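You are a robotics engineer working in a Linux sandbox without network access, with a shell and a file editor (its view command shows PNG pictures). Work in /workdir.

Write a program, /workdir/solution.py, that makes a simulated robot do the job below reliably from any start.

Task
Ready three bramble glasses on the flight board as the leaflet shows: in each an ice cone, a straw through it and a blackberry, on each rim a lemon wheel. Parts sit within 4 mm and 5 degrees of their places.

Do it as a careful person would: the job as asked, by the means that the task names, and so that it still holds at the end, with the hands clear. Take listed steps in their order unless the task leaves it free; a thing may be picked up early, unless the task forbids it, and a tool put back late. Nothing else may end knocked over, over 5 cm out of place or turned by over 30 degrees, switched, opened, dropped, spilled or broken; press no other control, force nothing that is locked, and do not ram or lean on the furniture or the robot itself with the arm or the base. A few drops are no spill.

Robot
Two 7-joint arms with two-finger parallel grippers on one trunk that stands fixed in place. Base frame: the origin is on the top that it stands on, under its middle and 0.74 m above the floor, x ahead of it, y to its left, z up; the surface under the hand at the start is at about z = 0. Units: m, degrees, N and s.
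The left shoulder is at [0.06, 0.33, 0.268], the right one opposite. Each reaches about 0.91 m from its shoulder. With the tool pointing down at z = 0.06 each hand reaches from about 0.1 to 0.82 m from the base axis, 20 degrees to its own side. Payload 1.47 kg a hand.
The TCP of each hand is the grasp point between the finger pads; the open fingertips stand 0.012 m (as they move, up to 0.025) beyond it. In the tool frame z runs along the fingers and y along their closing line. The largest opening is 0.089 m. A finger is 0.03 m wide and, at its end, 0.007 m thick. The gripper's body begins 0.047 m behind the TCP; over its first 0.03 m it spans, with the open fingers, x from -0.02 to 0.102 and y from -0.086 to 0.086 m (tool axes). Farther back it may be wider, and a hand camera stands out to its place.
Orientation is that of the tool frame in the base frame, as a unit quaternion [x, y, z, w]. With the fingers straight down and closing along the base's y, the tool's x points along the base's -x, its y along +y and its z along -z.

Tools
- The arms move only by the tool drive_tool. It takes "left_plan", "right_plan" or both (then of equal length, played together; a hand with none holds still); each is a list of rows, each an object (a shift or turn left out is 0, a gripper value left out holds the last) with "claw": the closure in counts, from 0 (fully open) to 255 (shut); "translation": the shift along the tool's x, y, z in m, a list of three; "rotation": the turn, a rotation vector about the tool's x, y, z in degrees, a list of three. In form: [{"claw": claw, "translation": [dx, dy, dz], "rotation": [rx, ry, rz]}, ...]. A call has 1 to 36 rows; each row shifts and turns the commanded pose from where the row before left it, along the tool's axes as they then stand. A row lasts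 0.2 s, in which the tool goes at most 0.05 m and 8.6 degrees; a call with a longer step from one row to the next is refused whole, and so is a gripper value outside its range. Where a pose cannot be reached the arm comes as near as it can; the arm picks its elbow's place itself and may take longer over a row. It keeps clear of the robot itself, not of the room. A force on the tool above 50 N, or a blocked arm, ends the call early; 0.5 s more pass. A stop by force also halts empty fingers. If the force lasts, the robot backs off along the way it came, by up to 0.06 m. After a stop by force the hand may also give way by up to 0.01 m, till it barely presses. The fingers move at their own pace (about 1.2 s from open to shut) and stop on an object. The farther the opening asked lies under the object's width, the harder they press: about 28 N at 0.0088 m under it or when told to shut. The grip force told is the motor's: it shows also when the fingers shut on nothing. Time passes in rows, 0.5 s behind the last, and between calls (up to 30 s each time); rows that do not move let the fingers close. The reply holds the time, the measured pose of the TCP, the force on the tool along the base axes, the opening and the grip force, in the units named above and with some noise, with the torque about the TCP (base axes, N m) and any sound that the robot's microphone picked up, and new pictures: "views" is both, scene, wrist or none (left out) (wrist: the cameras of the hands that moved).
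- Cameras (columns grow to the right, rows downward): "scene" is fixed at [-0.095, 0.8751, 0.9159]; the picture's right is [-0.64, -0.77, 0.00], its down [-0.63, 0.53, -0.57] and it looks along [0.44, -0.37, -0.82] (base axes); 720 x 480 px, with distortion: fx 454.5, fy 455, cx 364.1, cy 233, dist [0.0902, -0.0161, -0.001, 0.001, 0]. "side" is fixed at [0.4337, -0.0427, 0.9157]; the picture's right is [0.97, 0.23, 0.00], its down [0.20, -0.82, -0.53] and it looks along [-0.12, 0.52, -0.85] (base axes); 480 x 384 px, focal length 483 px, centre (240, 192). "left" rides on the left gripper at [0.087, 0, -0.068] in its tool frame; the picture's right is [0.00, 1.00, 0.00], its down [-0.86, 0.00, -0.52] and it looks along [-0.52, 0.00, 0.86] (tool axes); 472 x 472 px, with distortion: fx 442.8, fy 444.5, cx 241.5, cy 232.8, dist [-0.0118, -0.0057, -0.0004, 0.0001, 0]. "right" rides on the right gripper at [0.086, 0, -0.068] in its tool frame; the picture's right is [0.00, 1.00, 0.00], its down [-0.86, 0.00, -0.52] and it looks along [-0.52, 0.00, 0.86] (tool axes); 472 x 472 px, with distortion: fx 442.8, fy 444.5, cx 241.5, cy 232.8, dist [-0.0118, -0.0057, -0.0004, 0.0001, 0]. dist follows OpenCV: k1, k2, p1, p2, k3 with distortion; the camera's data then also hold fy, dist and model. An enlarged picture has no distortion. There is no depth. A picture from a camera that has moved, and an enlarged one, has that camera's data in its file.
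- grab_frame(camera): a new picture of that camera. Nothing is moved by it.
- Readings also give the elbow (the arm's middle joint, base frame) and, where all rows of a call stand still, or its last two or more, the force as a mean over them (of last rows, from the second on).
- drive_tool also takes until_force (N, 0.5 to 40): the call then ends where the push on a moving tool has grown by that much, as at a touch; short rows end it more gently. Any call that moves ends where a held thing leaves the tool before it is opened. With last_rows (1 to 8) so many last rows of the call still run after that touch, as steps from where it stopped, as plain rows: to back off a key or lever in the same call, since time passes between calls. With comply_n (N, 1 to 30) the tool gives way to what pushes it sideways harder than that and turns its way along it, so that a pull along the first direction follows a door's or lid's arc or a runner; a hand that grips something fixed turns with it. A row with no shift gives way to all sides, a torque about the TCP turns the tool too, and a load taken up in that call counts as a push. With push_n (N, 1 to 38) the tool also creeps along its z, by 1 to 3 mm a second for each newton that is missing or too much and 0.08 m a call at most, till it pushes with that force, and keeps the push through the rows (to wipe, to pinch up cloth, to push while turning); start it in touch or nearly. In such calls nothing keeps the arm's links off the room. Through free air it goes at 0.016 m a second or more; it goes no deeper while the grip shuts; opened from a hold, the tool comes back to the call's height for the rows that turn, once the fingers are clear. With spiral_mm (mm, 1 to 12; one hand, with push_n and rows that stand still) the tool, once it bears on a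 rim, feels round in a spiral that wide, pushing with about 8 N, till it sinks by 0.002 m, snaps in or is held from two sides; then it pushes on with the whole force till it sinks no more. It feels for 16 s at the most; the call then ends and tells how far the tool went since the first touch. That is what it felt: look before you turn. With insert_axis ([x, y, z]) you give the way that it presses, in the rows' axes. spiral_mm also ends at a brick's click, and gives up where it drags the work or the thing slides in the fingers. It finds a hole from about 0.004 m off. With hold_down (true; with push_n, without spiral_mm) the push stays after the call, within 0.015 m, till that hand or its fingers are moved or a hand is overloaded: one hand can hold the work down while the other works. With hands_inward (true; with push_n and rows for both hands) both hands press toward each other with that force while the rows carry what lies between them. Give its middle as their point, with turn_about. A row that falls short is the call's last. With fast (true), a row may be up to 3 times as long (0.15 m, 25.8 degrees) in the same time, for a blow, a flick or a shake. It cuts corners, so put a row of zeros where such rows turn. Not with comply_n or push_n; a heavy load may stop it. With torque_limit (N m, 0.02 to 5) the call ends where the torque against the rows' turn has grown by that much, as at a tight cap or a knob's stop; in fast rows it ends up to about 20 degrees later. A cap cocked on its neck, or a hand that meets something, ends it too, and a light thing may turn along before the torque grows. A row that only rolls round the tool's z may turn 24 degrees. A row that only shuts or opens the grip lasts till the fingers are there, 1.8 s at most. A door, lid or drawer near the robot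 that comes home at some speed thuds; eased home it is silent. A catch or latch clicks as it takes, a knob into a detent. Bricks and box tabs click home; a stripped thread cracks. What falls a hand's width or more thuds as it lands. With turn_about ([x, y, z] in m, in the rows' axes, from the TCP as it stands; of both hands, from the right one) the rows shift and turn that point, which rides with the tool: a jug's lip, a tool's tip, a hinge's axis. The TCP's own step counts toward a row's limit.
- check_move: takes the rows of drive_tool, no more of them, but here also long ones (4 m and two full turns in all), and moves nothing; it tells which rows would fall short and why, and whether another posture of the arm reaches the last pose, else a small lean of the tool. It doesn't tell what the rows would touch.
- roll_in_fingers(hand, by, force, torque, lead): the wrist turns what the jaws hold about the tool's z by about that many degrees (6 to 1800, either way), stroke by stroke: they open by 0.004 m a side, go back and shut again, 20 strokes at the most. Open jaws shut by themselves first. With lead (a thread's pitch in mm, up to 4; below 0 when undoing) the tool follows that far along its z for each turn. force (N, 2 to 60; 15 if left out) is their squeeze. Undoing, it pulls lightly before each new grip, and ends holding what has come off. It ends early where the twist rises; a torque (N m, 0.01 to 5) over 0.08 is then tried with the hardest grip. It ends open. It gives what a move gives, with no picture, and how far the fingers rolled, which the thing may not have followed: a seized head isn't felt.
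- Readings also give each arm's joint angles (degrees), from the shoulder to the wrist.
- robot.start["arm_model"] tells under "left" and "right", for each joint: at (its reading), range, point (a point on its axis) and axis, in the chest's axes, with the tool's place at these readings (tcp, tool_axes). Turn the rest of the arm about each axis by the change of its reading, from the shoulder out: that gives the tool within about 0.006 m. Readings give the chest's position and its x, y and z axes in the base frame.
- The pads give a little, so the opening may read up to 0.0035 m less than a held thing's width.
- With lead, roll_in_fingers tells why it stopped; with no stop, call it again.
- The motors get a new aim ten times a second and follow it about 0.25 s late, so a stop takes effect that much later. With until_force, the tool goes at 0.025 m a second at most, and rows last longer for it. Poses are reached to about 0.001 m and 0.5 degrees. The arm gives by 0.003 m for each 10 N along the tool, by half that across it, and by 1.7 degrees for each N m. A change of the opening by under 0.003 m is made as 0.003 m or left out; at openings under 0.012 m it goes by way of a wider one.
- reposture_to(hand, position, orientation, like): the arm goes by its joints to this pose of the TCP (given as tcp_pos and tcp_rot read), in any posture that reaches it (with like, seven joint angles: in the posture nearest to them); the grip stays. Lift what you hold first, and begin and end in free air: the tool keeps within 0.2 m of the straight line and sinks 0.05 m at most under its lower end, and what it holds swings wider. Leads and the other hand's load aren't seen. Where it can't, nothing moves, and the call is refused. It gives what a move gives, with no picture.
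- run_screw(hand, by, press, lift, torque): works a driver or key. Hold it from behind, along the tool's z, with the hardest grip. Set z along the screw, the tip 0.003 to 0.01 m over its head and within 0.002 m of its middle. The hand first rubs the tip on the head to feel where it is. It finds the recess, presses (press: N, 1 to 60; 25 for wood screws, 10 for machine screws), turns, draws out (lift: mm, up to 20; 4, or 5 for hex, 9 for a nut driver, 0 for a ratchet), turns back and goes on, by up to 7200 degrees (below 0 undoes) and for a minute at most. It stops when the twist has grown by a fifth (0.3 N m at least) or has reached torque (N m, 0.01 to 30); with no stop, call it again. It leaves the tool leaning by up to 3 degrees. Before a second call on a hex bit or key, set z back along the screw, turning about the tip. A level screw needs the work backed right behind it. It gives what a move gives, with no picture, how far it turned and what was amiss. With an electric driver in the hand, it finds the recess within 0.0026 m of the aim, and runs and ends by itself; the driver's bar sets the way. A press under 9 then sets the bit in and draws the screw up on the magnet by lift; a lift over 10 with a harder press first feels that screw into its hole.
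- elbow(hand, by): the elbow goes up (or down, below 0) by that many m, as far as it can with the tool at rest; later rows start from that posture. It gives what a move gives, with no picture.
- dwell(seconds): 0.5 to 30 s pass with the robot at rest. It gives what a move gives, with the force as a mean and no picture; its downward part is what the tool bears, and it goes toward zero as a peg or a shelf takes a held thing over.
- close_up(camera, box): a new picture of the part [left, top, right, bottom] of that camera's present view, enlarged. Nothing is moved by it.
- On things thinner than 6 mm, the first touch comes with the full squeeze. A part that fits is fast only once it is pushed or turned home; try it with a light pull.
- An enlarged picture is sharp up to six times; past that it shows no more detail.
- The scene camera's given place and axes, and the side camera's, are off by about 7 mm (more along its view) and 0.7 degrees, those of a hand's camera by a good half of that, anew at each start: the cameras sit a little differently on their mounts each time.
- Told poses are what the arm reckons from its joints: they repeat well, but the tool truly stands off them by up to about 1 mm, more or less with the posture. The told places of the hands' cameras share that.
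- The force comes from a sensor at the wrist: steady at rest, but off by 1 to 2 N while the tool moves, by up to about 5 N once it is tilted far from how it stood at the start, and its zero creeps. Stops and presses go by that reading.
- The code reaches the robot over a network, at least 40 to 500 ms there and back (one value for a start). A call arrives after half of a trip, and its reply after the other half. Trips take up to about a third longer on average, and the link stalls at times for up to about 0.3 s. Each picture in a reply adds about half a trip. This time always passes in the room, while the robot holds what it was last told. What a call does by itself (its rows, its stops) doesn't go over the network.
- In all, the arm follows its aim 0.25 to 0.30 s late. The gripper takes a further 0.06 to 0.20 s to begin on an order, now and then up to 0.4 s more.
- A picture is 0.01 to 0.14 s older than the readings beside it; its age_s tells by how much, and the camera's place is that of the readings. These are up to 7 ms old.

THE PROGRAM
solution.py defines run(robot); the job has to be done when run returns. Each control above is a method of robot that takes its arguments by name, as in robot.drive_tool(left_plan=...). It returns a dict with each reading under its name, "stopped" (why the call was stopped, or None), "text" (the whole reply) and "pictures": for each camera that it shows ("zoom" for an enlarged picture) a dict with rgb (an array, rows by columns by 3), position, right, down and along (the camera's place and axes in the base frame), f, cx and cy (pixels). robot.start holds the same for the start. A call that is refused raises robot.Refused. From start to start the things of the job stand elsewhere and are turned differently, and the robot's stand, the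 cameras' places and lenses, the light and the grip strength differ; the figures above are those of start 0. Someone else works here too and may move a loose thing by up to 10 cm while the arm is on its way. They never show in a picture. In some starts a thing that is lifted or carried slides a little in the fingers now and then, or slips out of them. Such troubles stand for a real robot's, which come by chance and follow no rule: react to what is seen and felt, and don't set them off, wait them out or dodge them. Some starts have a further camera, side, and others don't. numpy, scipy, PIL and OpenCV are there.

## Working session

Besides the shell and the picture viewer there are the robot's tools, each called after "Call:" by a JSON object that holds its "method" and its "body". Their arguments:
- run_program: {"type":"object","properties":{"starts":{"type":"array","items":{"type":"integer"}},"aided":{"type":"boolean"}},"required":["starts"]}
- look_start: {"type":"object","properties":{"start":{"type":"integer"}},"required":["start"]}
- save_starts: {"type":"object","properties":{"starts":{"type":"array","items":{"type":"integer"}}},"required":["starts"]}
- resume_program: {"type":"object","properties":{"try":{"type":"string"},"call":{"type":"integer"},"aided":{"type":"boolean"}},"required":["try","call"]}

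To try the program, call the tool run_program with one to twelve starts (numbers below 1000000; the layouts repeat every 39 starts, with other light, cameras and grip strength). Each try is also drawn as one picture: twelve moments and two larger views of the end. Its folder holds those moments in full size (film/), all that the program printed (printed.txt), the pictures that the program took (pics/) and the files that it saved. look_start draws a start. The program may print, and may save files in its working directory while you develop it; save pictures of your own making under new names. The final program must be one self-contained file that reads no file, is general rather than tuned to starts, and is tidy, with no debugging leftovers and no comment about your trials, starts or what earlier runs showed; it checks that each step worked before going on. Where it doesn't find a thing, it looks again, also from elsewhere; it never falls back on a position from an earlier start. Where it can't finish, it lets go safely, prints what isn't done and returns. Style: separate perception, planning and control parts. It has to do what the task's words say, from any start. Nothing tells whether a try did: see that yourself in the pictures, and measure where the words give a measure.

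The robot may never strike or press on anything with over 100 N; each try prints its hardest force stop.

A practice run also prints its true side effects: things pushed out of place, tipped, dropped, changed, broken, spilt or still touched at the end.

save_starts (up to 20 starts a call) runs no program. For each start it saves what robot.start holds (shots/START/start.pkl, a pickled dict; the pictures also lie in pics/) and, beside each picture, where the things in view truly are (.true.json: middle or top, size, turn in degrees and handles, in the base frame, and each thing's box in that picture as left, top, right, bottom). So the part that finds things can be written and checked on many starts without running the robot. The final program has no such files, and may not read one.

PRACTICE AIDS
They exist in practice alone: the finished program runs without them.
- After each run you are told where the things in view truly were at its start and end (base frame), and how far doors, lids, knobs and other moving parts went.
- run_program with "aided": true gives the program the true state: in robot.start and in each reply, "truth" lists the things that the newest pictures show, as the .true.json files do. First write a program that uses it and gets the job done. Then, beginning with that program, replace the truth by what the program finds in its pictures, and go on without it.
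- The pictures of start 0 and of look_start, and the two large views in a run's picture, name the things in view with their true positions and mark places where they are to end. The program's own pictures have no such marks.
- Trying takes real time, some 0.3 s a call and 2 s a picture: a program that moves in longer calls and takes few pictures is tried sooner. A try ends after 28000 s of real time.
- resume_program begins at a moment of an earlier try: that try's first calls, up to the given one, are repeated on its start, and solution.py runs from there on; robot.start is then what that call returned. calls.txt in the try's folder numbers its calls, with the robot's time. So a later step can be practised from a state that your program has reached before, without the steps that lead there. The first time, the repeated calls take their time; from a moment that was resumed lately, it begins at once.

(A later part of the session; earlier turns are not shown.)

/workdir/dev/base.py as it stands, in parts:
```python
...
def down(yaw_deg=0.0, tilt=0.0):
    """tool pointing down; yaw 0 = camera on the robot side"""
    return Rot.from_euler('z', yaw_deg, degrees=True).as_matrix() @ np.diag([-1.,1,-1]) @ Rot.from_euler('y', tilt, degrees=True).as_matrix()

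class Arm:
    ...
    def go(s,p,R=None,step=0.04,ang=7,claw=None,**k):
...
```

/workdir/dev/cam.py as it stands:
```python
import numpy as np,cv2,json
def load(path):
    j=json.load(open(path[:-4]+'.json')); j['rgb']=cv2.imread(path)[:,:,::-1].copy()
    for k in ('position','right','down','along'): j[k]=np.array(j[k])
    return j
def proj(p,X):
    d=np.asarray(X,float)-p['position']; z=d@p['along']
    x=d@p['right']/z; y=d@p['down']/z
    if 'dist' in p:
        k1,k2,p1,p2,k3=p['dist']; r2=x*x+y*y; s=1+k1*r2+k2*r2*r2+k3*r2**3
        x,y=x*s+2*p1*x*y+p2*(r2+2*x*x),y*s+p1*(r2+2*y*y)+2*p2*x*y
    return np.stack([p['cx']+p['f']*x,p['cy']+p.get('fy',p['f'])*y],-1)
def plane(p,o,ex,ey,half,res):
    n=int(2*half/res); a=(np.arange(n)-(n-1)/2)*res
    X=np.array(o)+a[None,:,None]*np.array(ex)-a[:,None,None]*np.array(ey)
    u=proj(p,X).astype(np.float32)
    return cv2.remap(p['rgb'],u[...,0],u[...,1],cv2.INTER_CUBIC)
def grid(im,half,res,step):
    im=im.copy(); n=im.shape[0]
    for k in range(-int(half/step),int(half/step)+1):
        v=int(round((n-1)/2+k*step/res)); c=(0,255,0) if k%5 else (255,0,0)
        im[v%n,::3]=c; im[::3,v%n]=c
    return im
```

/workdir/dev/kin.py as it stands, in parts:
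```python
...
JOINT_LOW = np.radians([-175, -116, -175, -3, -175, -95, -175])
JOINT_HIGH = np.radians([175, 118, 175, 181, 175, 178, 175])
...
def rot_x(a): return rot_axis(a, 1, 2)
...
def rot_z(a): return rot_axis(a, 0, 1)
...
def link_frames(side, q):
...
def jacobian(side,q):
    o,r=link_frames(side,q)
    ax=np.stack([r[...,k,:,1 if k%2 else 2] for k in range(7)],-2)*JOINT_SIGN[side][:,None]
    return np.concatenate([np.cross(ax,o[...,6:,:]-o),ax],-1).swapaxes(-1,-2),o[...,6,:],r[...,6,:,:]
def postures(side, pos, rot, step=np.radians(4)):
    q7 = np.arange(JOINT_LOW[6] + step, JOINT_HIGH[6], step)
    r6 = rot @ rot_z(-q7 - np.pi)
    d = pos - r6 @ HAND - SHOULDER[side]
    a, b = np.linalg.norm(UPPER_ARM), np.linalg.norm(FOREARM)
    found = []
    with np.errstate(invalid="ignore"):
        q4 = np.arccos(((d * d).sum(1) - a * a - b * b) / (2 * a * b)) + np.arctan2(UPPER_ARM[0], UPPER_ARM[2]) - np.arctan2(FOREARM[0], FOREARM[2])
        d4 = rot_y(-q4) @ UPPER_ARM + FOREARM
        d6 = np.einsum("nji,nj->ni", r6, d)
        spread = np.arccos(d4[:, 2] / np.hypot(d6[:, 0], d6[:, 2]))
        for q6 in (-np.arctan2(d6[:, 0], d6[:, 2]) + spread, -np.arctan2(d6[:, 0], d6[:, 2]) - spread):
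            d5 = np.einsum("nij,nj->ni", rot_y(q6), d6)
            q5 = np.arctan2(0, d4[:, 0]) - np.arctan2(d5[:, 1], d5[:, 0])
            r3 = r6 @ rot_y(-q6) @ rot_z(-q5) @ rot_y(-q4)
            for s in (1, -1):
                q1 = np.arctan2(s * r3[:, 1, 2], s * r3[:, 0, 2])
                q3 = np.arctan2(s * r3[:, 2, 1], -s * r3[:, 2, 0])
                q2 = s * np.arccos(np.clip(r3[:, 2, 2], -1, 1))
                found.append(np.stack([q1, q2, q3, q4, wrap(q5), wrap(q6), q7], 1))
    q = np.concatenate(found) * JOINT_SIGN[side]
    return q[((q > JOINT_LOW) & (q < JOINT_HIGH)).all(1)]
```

```bash
cd /workdir; cat > dev/fitself.py <<'E'
import sys; sys.path.insert(0,'dev')
from kin import *; import pickle,re,collections
from scipy.spatial.transform import Rotation as Rot
from scipy.optimize import least_squares
np.set_printoptions(precision=3,suppress=True,linewidth=150)
log=pickle.load(open('runs/008_start0/log.pkl','rb'))
q=np.radians([l[0] for l in log]); J,p0,R0=jacobian('left',q); p1=np.array([l[1] for l in log]); R1=np.array([l[2] for l in log])
rv=Rot.from_matrix(R1@R0.swapaxes(1,2)).as_rotvec(); Q=[q]
for i in range(1,37):
    for t in ((i-.66)/36,(i-.33)/36,i/36,i/36):
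        J,p,R=jacobian('left',q)
        e=np.c_[p0+(p1-p0)*t-p,Rot.from_matrix(Rot.from_rotvec(rv*t).as_matrix()@R0@R.swapaxes(1,2)).as_rotvec()]
        q=q+np.einsum('nij,nj->ni',np.linalg.pinv(J,1e-3),e)
    Q.append(q)
Q=np.stack(Q,1); free=[];hit=[];why=collections.Counter()
for l,qq in zip(log,Q):
    m=re.search(r'\(row (\d+): ([^;]*)',l[3]); n=int(m.group(1)) if m else 37
    if m: why[m.group(2)]+=1
    inl=((qq>JOINT_LOW+.05)&(qq<JOINT_HIGH-.05)).all(1); k=np.argmin(inl) if not inl.all() else 37
    if k>n-1 and m and 'body' in m.group(2): free.append(qq[n-1]); hit.append(qq[n])
    elif min(k,n)>0: free.append(qq[min(k,n)-1])
print(why,len(free),len(hit))
pickle.dump((np.array(free),np.array(hit)),open('dev/selfdata.pkl','wb'))
print(np.degrees(np.percentile(hit,[5,25,50,75,95],axis=0)).round())
E
python3 dev/fitself.py
cat > dev/fit2.py <<'E'
import sys; sys.path.insert(0,'dev')
from kin import *; import pickle,collections
from scipy.optimize import least_squares
np.set_printoptions(precision=3,suppress=True,linewidth=150)
free,hit=pickle.load(open('dev/selfdata.pkl','rb'))
C=dict(col=(0,(0,0,-.25),(0,0,0),.052),sh=(1,(0,.068,0),(0,.068,.12),.055),ua=(1,(0,0,.15),(0,0,.2),.05),
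el=(2,(0,0,.2),(.0525,0,.293),.052),
fa=(3,(0,-.072,0),(-.07,-.072,.09),.048),fb=(3,(-.0775,0,.095),(-.0775,0,.19),.045),
w1=(4,(0,-.02,-.13),(0,-.062,-.07),.035),w2=(4,(0,-.062,-.07),(0,-.062,0),.038),
w3=(5,(0,0,0),(-.076,0,0),.042),w4=(5,(-.076,0,0),(-.076,0,.11),.04),
body=(6,(0,.025,-.1),(0,-.025,-.1),.036),kn=(6,(0,.06,-.06),(0,-.06,-.06),.024),cam=(6,(.087,0,-.068),(.03,0,-.11),.02),box=(6,(-.04,0,-.12),(-.04,0,-.1),.022),fing=(6,(0,.045,-.005),(0,-.045,-.005),.016),
mast=(-1,(0,0,.05),(-.06,0,.6),.03),clamp=(-1,(-.04,0,.06),(.06,0,.06),.03))
names=list(C); x0=np.array([[*C[n][1],*C[n][2],C[n][3]] for n in names]); link=np.array([C[n][0] for n in names])
pairs=[(i,j) for i in range(len(names)) for j in range(len(names)) if (link[i] in(0,1) and link[j]>=4) or (link[i]==-1 and link[j]>=4) or (names[i] in('fa','fb','el') and link[j]==6) or (names[i] in('col','sh') and link[j]==3) or (names[i]=='col' and link[j]==2)]
pairs=np.array(pairs)
def segd(a,b,c,d):
    u,v,w=b-a,d-c,a-c; A,B,Cc,D,E=[(x*y).sum(-1) for x,y in((u,u),(u,v),(v,v),(u,w),(v,w))]
    s=np.clip((B*E-Cc*D)/(A*Cc-B*B+1e-12),0,1); t=np.clip((B*s+E)/Cc,0,1); s=np.clip((B*t-D)/A,0,1)
    return np.linalg.norm(w+s[...,None]*u-t[...,None]*v,axis=-1)
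def fr(q):
    o,r=link_frames('left',q); o=np.concatenate([o,0*o[:,:1]],1); r=np.concatenate([r,np.broadcast_to(np.eye(3),r[:,:1].shape)],1); return o[:,link],r[:,link]
FF,FH=fr(free),fr(hit)
def dist(x,F):
    o,r=F; m=np.array([1,-1,1]); a=o+np.einsum('nkij,kj->nki',r,x[:,:3]*m); b=o+np.einsum('nkij,kj->nki',r,x[:,3:6]*m); i,j=pairs.T
    return segd(a[:,i],b[:,i],a[:,j],b[:,j])-x[i,6]-x[j,6]
def rep(x):
    df,dh=dist(x,FF),dist(x,FH)
    print('free',np.percentile(df.min(1),[0,1,5,25,50]),'hit',np.percentile(dh.min(1),[0,5,25,50,75,95,99,100]))
    for k,n in collections.Counter(dh.argmin(1)).most_common(14):
        v=dh.min(1)[dh.argmin(1)==k]; print(' ',names[pairs[k][0]],names[pairs[k][1]],n,np.percentile(v,[0,50,100]))
rep(x0)
def res(v):
    x=v.reshape(x0.shape); return np.r_[np.minimum(dist(x,FF).min(1),0)/.002,np.maximum(dist(x,FH).min(1),0)/.001,(v-x0.ravel())/.008]
r=least_squares(res,x0.ravel(),loss='soft_l1',max_nfev=25); x=r.x.reshape(x0.shape); rep(x)
for n,l,v in zip(names,link,x): print(n,l,v)
E
python3 dev/fit2.py
```

```text
Counter({"the arm would meet the robot's body": 707, 'joint 2, 4 at its end (1 is at the shoulder)': 114, 'joint 4 at its end (1 is at the shoulder)': 26, 'joint 4, 7 at its end (1 is at the shoulder)': 12, 'joint 2, 5 at its end (1 is at the shoulder)': 3, 'joint 2 at its end (1 is at the shoulder)': 1}) 980 593
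[[-105. -109.  -55.  146.  -45.   74. -145.]
 [ -79.  -98.  -20.  155.  -17.   96.  -54.]
 [ -34.  -88.    2.  163.    1.  109.   12.]
 [  25.  -74.   34.  170.   28.  115.   60.]
 [  42.  -45.   65.  178.   53.  123.  149.]]
free [-0.057 -0.047 -0.036 -0.003  0.017] hit [-0.062 -0.046 -0.019  0.006  0.013  0.02   0.026  0.035]
  col fing 156 [-0.006  0.013  0.035]
  col kn 117 [-0.001  0.011  0.022]
  sh kn 65 [-0.054 -0.025  0.011]
  sh fing 51 [-0.062 -0.032  0.013]
  col box 43 [0.002 0.012 0.022]
  mast kn 25 [-0.053 -0.026 -0.008]
  sh body 23 [-0.031 -0.012  0.005]
  col cam 21 [-0.003  0.01   0.021]
  sh box 19 [-0.044 -0.019  0.011]
  sh cam 14 [-0.021 -0.002  0.016]
  sh fb 14 [-0.018 -0.002  0.016]
  mast cam 12 [-0.049 -0.036 -0.018]
  mast body 12 [-0.061 -0.035 -0.007]
  sh w2 10 [-0.039 -0.012 -0.003]
free [-0.019 -0.01  -0.005  0.     0.006] hit [-0.026 -0.013 -0.008 -0.005 -0.001  0.003  0.008  0.017]
  col fing 259 [-0.026 -0.004  0.017]
  col kn 152 [-0.018 -0.005  0.005]
  col box 76 [-0.013 -0.006  0.002]
  col cam 26 [-0.013 -0.004  0.008]
  mast kn 17 [-0.016 -0.003  0.004]
  col body 15 [-0.011 -0.005  0.005]
  mast fing 12 [-0.018 -0.01  -0.002]
  mast cam 11 [-0.022 -0.009  0.001]
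  mast body 7 [-0.018 -0.009  0.   ]
  clamp fing 5 [-0.011 -0.005  0.   ]
  sh fing 4 [-0.009 -0.007 -0.   ]
  col w2 4 [-0.01  -0.009 -0.004]
  mast box 4 [-0.011 -0.007 -0.002]
  col w1 1 [0.003 0.003 0.003]
col 0 [ 0.011  0.006 -0.223 -0.002 -0.002 -0.002  0.068]
sh 1 [-0.003  0.042  0.007  0.014  0.054  0.12   0.026]
ua 1 [-0.   -0.    0.15 -0.   -0.    0.2   0.05]
el 2 [ 0.    -0.     0.2    0.052 -0.     0.293  0.052]
fa 3 [ 0.    -0.072 -0.    -0.07  -0.072  0.09   0.048]
fb 3 [-0.078  0.     0.095 -0.078  0.004  0.19   0.046]
w1 4 [-0.    -0.02  -0.13   0.004 -0.054 -0.071  0.03 ]
w2 4 [ 0.007 -0.049 -0.069  0.001 -0.06  -0.     0.029]
w3 5 [-0.    -0.003 -0.    -0.076 -0.001 -0.     0.037]
w4 5 [-0.076 -0.     0.    -0.076  0.     0.11   0.04 ]
body 6 [ 0.002  0.024 -0.1   -0.01  -0.022 -0.091  0.039]
kn 6 [-0.001  0.064 -0.061  0.003 -0.064 -0.061  0.02 ]
cam 6 [ 0.088  0.003 -0.082  0.028  0.004 -0.111  0.021]
box 6 [-0.042 -0.007 -0.129 -0.039  0.009 -0.093  0.021]
fing 6 [ 0.     0.044 -0.004  0.004 -0.044 -0.004  0.019]
mast -1 [ 0.015 -0.01   0.052 -0.121  0.006  0.596  0.012]
clamp -1 [-0.04  -0.002  0.065  0.059  0.016  0.071  0.03 ]
```

```bash
cd /workdir; cat dev/base.py dev/kin.py > solution.py; cat >> solution.py <<'E'
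def rp(robot,A,p,R,q=None):
    if q is None:
        Q=postures(A.side,np.array(p),R,np.radians(1)); o,r=link_frames(A.side,Q); q=Q[np.argmax(o[:,3,2]-.02*abs(Q[:,2])-.02*abs(Q[:,4]))]
    r=robot.reposture_to(hand=A.side,position=list(p),orientation=Rot.from_matrix(R).as_quat().tolist(),like=np.degrees(q).tolist())
    A.last=r;A.p=np.array(p);A.R=R
    return r
def run(robot):
    L=Arm(robot,'left'); Rr=Arm(robot,'right'); log=[]
    P=np.array([0.42,0.33,0.30]); rp(robot,L,P,down(180))
    a=np.array([-0.5168,0,0.8562]); C=np.array([[0,1,0],np.cross(a,[0,1,0]),a]).T
    best=None
    for roll in range(0,360,15):
        Rc=rot_x(-np.pi/2)@rot_z(np.radians(roll)); R=Rc@C.T; p=np.array([0.42,0.03,0.36])-R@[0.086,0,-0.068]
        Q=postures('right',p,R); o,r=link_frames('right',Q)
        for q,oo in zip(Q,o):
            c=abs(q/JOINT_HIGH)[[0,2,4,5,6]].max()-3*min(oo[3,2],.5)-3*min(oo[4,2],.4)+10*max(0,oo[4,0]-.5)
            if best is None or c<best[0]: best=(c,p,R,q)
    rp(robot,Rr,*best[1:]); print(np.degrees(best[3]).round(),best[1])
    for yaw,claw in ((180,0),(90,0),(90,160),(90,240),(180,240),(180,160),(270,160)):
        L.go(P,down(yaw),claw=claw); L.go(P,down(yaw),claw=claw); robot.dwell(seconds=.5)
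        r=robot.close_up(camera='right',box=[86,86,386,386]); log.append(r)
        log[-1]['L']=robot.dwell(seconds=.5)
        log[-1]['fing']=robot.close_up(camera='right',box=[116,116,356,356])
    pickle.dump(log,open('log.pkl','wb'))
E
```

```text
(no output)
```

Call:
{"method": "run_program", "body": {"starts": [0]}}

```text
start 0: the program ran to its end; ended at 45 s after 44 calls; force stops 0; side effects: none; picture: runs/009_start0/film.png
truly, at the start (base frame, m): flight board middle [0.223, 0.578, 0.009], turned 133.0 degrees; serving glass middle [0.193, 0.843, 0.048], turned 82.0 degrees; ice cone middle [0.28, 0.293, 0.054], turned -88.0 degrees; purple straw middle [0.425, 0.192, 0.088], turned -90.0 degrees; garnish blackberry middle [0.459, 0.494, 0.013], turned -10.0 degrees; lemon wheel middle [0.443, 0.65, 0.032], turned 27.0 degrees; serving glass middle [0.465, 0.779, 0.048], turned 56.0 degrees; ice cone middle [0.37, 0.295, 0.054], turned -18.0 degrees; purple straw middle [0.47, 0.192, 0.088], turned -90.0 degrees; garnish blackberry middle [0.459, 0.448, 0.013], turned -1.0 degrees; lemon wheel middle [0.464, 0.61, 0.032], turned 27.0 degrees; serving glass middle [0.328, 0.805, 0.048], turned -157.0 degrees; ice cone middle [0.46, 0.298, 0.054], turned 52.0 degrees; purple straw middle [0.515, 0.192, 0.088], turned -90.0 degrees; garnish blackberry middle [0.459, 0.402, 0.013], turned 8.0 degrees; lemon wheel middle [0.484, 0.57, 0.032], turned 27.0 degrees
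truly, at the end (base frame, m): flight board middle [0.223, 0.578, 0.009], turned 133.0 degrees; serving glass middle [0.193, 0.843, 0.048], turned 82.0 degrees; ice cone middle [0.28, 0.293, 0.054], turned -88.0 degrees; purple straw middle [0.425, 0.192, 0.088], turned -90.0 degrees; garnish blackberry middle [0.459, 0.494, 0.013], turned -10.0 degrees; lemon wheel middle [0.443, 0.65, 0.032], turned 27.0 degrees; serving glass middle [0.465, 0.779, 0.048], turned 56.0 degrees; ice cone middle [0.37, 0.295, 0.054], turned -18.0 degrees; purple straw middle [0.47, 0.192, 0.088], turned -90.0 degrees; garnish blackberry middle [0.459, 0.448, 0.013], turned -1.0 degrees; lemon wheel middle [0.464, 0.61, 0.032], turned 27.0 degrees; serving glass middle [0.328, 0.805, 0.048], turned -157.0 degrees; ice cone middle [0.46, 0.298, 0.054], turned 52.0 degrees; purple straw middle [0.515, 0.192, 0.088], turned -90.0 degrees; garnish blackberry middle [0.459, 0.402, 0.013], turned 8.0 degrees; lemon wheel middle [0.484, 0.57, 0.032], turned 27.0 degrees
[ 60. -11.  -6. 125.  76.  17.  61.] [0.4007546  0.1326664  0.39333401]
go left [0.42 0.33 0.3 ] err [ 0.4  0.  -0.2] [ 0.11 -0.11  0.34] t 9.1 F [0.2, 0.3, 0.2] open 0.0888 0.0 q [-0.5, -23.2, 0.5, 127.8, 0.1, 75.3, 0.2] None
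go left [0.42 0.33 0.3 ] err [ 0.4  0.  -0.2] [ 0.11 -0.11  0.34] t 9.9 F [0.3, 0.0, 0.3] open 0.0888 0.1 q [-0.5, -23.2, 0.5, 127.8, 0.1, 75.3, 0.2] None
go left [0.42 0.33 0.3 ] err [-0.4  0.  -0.4] [0.24 0.08 0.  ] t 15.4 F [0.0, 0.2, 0.3] open 0.0888 0.1 q [14.9, -23.8, -12.3, 127.7, -5.3, 75.7, -85.0] None
go left [0.42 0.33 0.3 ] err [-0.3  0.  -0.4] [0.24 0.08 0.16] t 16.2 F [0.1, 0.2, 0.3] open 0.0888 0.2 q [14.9, -23.8, -12.2, 127.7, -5.3, 75.7, -84.9] None
go left [0.42 0.33 0.3 ] err [-0.3  0.  -0.4] [0.24 0.08 0.16] t 20.1 F [0.0, 0.2, 0.4] open 0.0333 0.0 q [14.9, -23.8, -12.2, 127.7, -5.3, 75.7, -84.9] None
go left [0.42 0.33 0.3 ] err [-0.3  0.  -0.4] [0.24 0.08 0.16] t 20.9 F [0.1, 0.3, 0.2] open 0.0333 0.1 q [14.9, -23.8, -12.2, 127.7, -5.3, 75.7, -84.9] None
go left [0.42 0.33 0.3 ] err [-0.3  0.  -0.4] [0.24 0.08 0.16] t 24.6 F [-0.1, 0.2, 0.0] open 0.0048 0.0 q [14.9, -23.8, -12.2, 127.7, -5.3, 75.7, -84.9] None
go left [0.42 0.33 0.3 ] err [-0.3  0.  -0.4] [0.24 0.08 0.16] t 25.4 F [0.0, 0.2, 0.2] open 0.0048 0.0 q [14.9, -23.8, -12.2, 127.7, -5.3, 75.7, -84.9] None
go left [0.42 0.33 0.3 ] err [ 0.1 -0.3 -0.3] [-0.11  0.11 -0.11] t 30.9 F [-0.1, 0.2, 0.0] open 0.0048 0.0 q [-0.4, -23.1, 0.3, 127.7, 0.2, 75.5, -0.3] None
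go left [0.42 0.33 0.3 ] err [ 0.1 -0.4 -0.2] [-0.11  0.11 -0.23] t 31.6 F [0.1, 0.4, 0.1] open 0.0048 0.1 q [-0.3, -23.1, 0.2, 127.7, 0.2, 75.5, -0.4] None
go left [0.42 0.33 0.3 ] err [ 0.1 -0.4 -0.3] [-0.11  0.11 -0.23] t 35.1 F [0.0, 0.2, 0.2] open 0.0328 0.1 q [-0.3, -23.1, 0.2, 127.7, 0.2, 75.5, -0.4] None
go left [0.42 0.33 0.3 ] err [ 0.1 -0.4 -0.3] [-0.11  0.11 -0.23] t 35.9 F [0.1, 0.5, 0.0] open 0.0328 0.1 q [-0.3, -23.1, 0.2, 127.7, 0.2, 75.5, -0.4] None
go left [0.42 0.33 0.3 ] err [ 0.   0.  -0.4] [ 0.    0.16 -0.16] t 41.4 F [-0.2, 0.3, -0.1] open 0.0328 0.0 q [-15.6, -23.7, 12.9, 127.6, 5.3, 75.8, 84.9] None
go left [0.42 0.33 0.3 ] err [ 0.1 -0.5  0.2] [ 0.    0.16 -0.16] t 42.2 F [-0.1, 0.6, 0.2] open 0.0328 0.1 q [-15.5, -23.7, 12.9, 127.5, 5.3, 75.9, 84.9] None
```

```bash
cd /workdir; cat > dev/t.py <<'E'
import sys; sys.path.insert(0,'dev')
from cam import *; import pickle,glob
from scipy.spatial.transform import Rotation as Rot
log=pickle.load(open(sorted(glob.glob('runs/*'))[-1]+'/log.pkl','rb')); ims=[]
for i in (0,1,2,3,4,6):
    r=log[i]; L=r['L']; p=np.array(L['left_tcp_pos']); R=Rot.from_quat(L['left_tcp_rot']).as_matrix()
    ex=R[:,0] if abs(R[0,0])>.5 else R[:,1]
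    print(L['left_opening'],L['left_tcp_pos'])
    im=plane(r['pictures']['zoom'],p-R[:,2]*.05,ex,-R[:,2],.11,.00035)
    im=(255*(im/255.)**.6).astype(np.uint8)
    ims.append(grid(im,.11,.00035,.01)[:,:,::-1])
cv2.imwrite('dev/v.jpg',np.vstack([np.hstack(ims[:3]),np.hstack(ims[3:])]))
E
python3 dev/t.py
```

```text
0.0888 [0.4204, 0.33, 0.2998]
0.0888 [0.4197, 0.33, 0.2996]
0.0333 [0.4197, 0.33, 0.2996]
0.0048 [0.4197, 0.33, 0.2996]
0.0048 [0.4201, 0.3296, 0.2997]
0.0328 [0.4201, 0.3295, 0.3002]
```

View /workdir/dev/v.jpg

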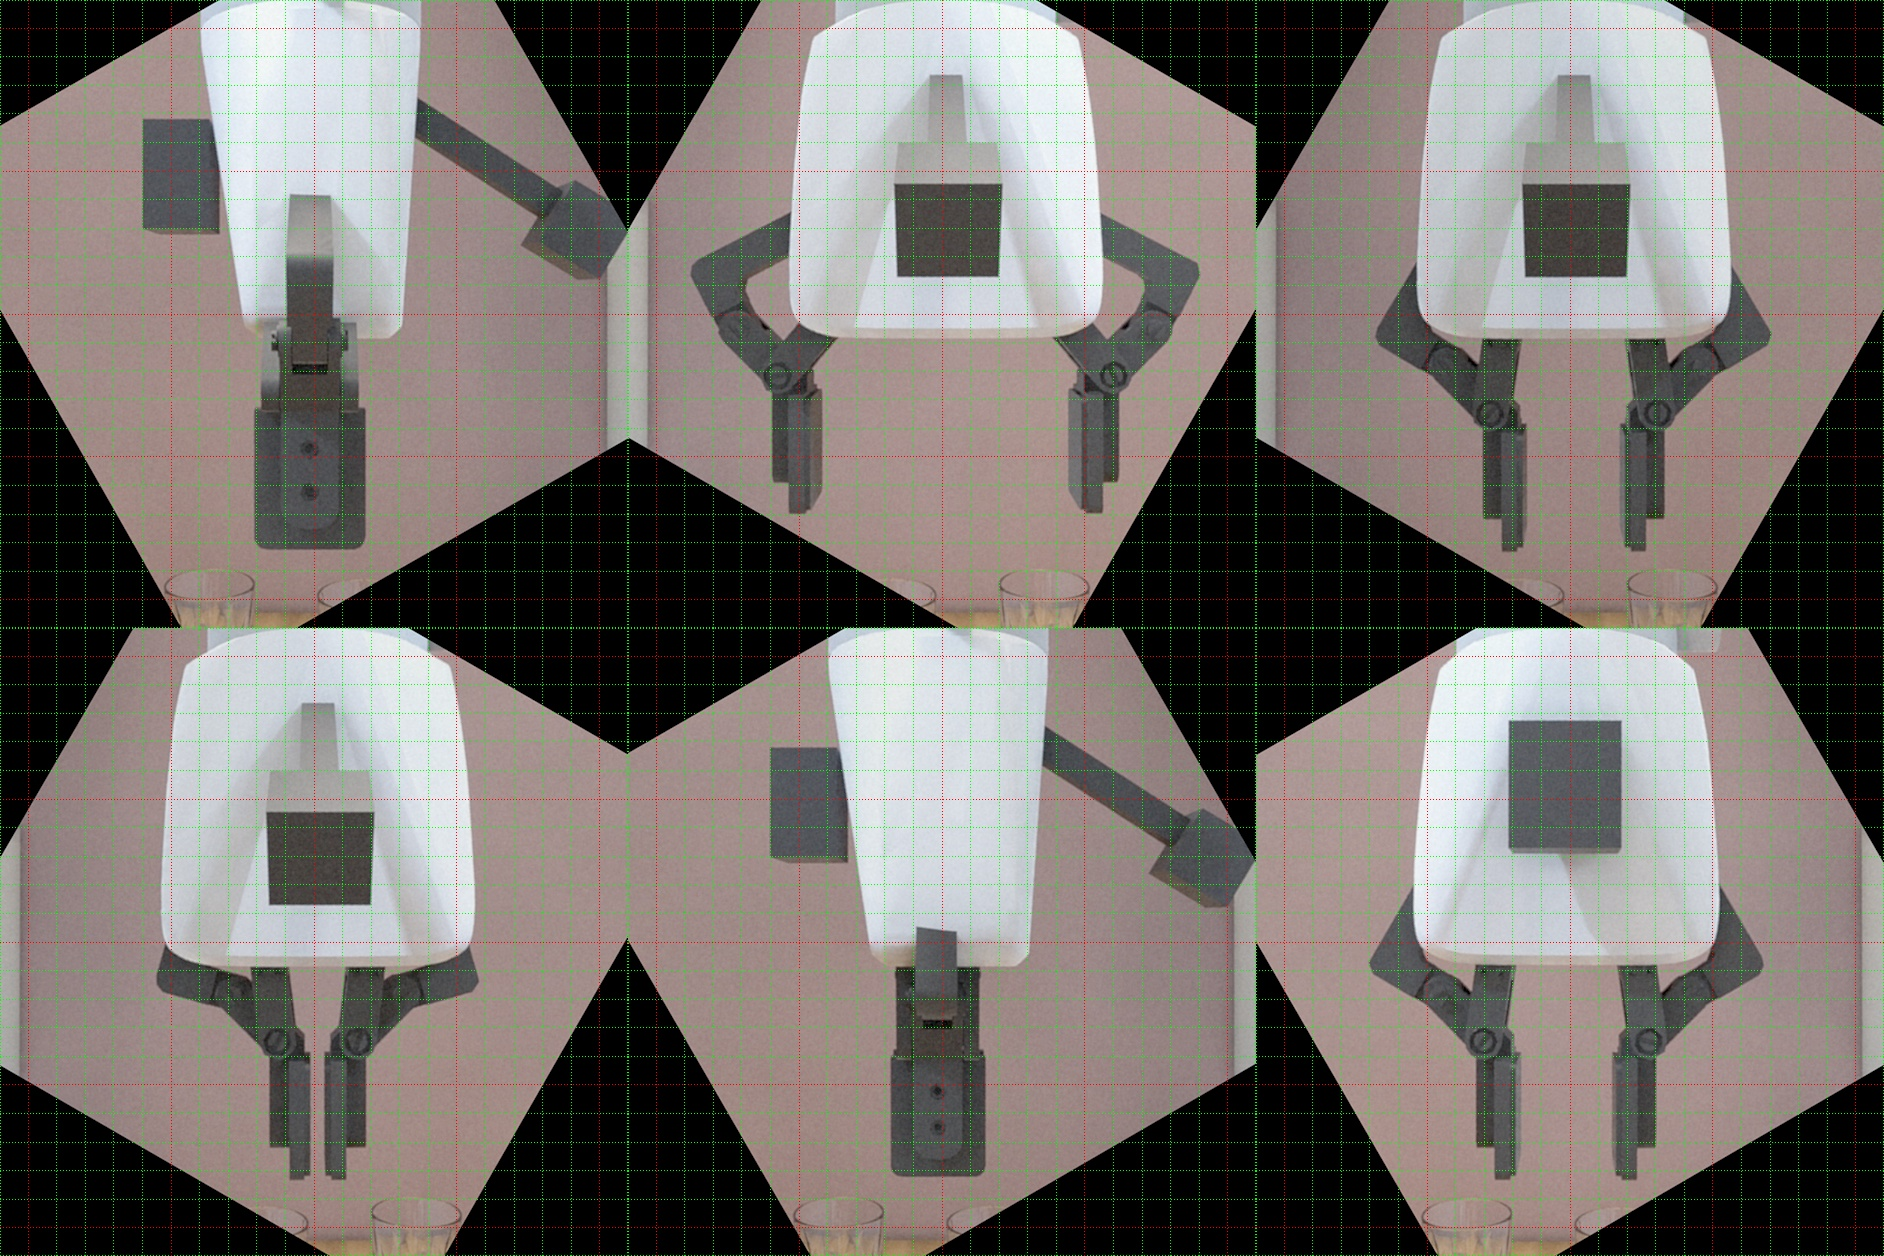

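```bash
cd /workdir; cat > dev/t.py <<'E'
import sys; sys.path.insert(0,'dev')
from cam import *; import pickle,glob
from scipy.spatial.transform import Rotation as Rot
np.set_printoptions(precision=4,suppress=True,linewidth=150)
M=[]
for s in range(39):
    d=pickle.load(open(f'shots/{s}/start.pkl','rb'))
    for side in ('left','right'):
        p=d['pictures'][side]; R=Rot.from_quat(d[side+'_tcp_rot']).as_matrix()
        M.append(np.r_[R.T@(p['position']-d[side+'_tcp_pos']),R.T@p['along'],p['f'],p['cx'],p['cy']])
print(np.min(M,0),np.max(M,0))
# leaflet plane by triangulating features
a,b=load('runs/003_start0/pics/000_left.png'),load('runs/003_start0/pics/001_left.png')
S=cv2.SIFT_create(); ka,da=S.detectAndCompute(a['rgb'],None); kb,db=S.detectAndCompute(b['rgb'],None)
def ray(p,u): v=p['along']+(u[0]-p['cx'])/p['f']*p['right']+(u[1]-p['cy'])/p['fy']*p['down']; return v/np.linalg.norm(v)
X=[]
for m,n in cv2.BFMatcher().knnMatch(da,db,k=2):
    if m.distance<.6*n.distance:
        r1,r2=ray(a,ka[m.queryIdx].pt),ray(b,kb[m.trainIdx].pt); t,e,*_=np.linalg.lstsq(np.c_[r1,-r2],b['position']-a['position'],rcond=None)
        if e[0]<1e-5: X.append(a['position']+t[0]*r1)
X=np.array(X); X=X[(X[:,2]>.04)&(X[:,0]>.52)&(X[:,2]<.3)]
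for _ in range(3):
    c=np.linalg.lstsq(np.c_[np.ones(len(X)),X[:,1]-.5,X[:,2]],X[:,0],rcond=None)[0]; r=np.c_[np.ones(len(X)),X[:,1]-.5,X[:,2]]@c-X[:,0]; X=X[abs(r)<2.5*r.std()]
print(len(X),c,r.std())
p=load('shots/0/pics/000_scene.png')
for u in ((159,120),(324,63),(205,243),(360,165)):
    v=ray(p,u); n=np.array([-1,c[1],c[2]]); t=-(c[0]-.5*c[1]+n@p['position'])/(n@v); print(p['position']+t*v)
E
python3 dev/t.py
```

```text
[  0.085   -0.0012  -0.0678  -0.5201  -0.0018   0.8541 442.8    241.5    232.8   ] [  0.089    0.0014  -0.0641  -0.5153   0.0023   0.857  442.8    241.5    232.8   ]
80 [0.5405 0.0217 0.59  ] 0.0009716198649174998
[0.7169 0.7355 0.2903]
[0.6901 0.3403 0.2595]
[0.5766 0.7853 0.0507]
[0.5526 0.3457 0.0263]
```

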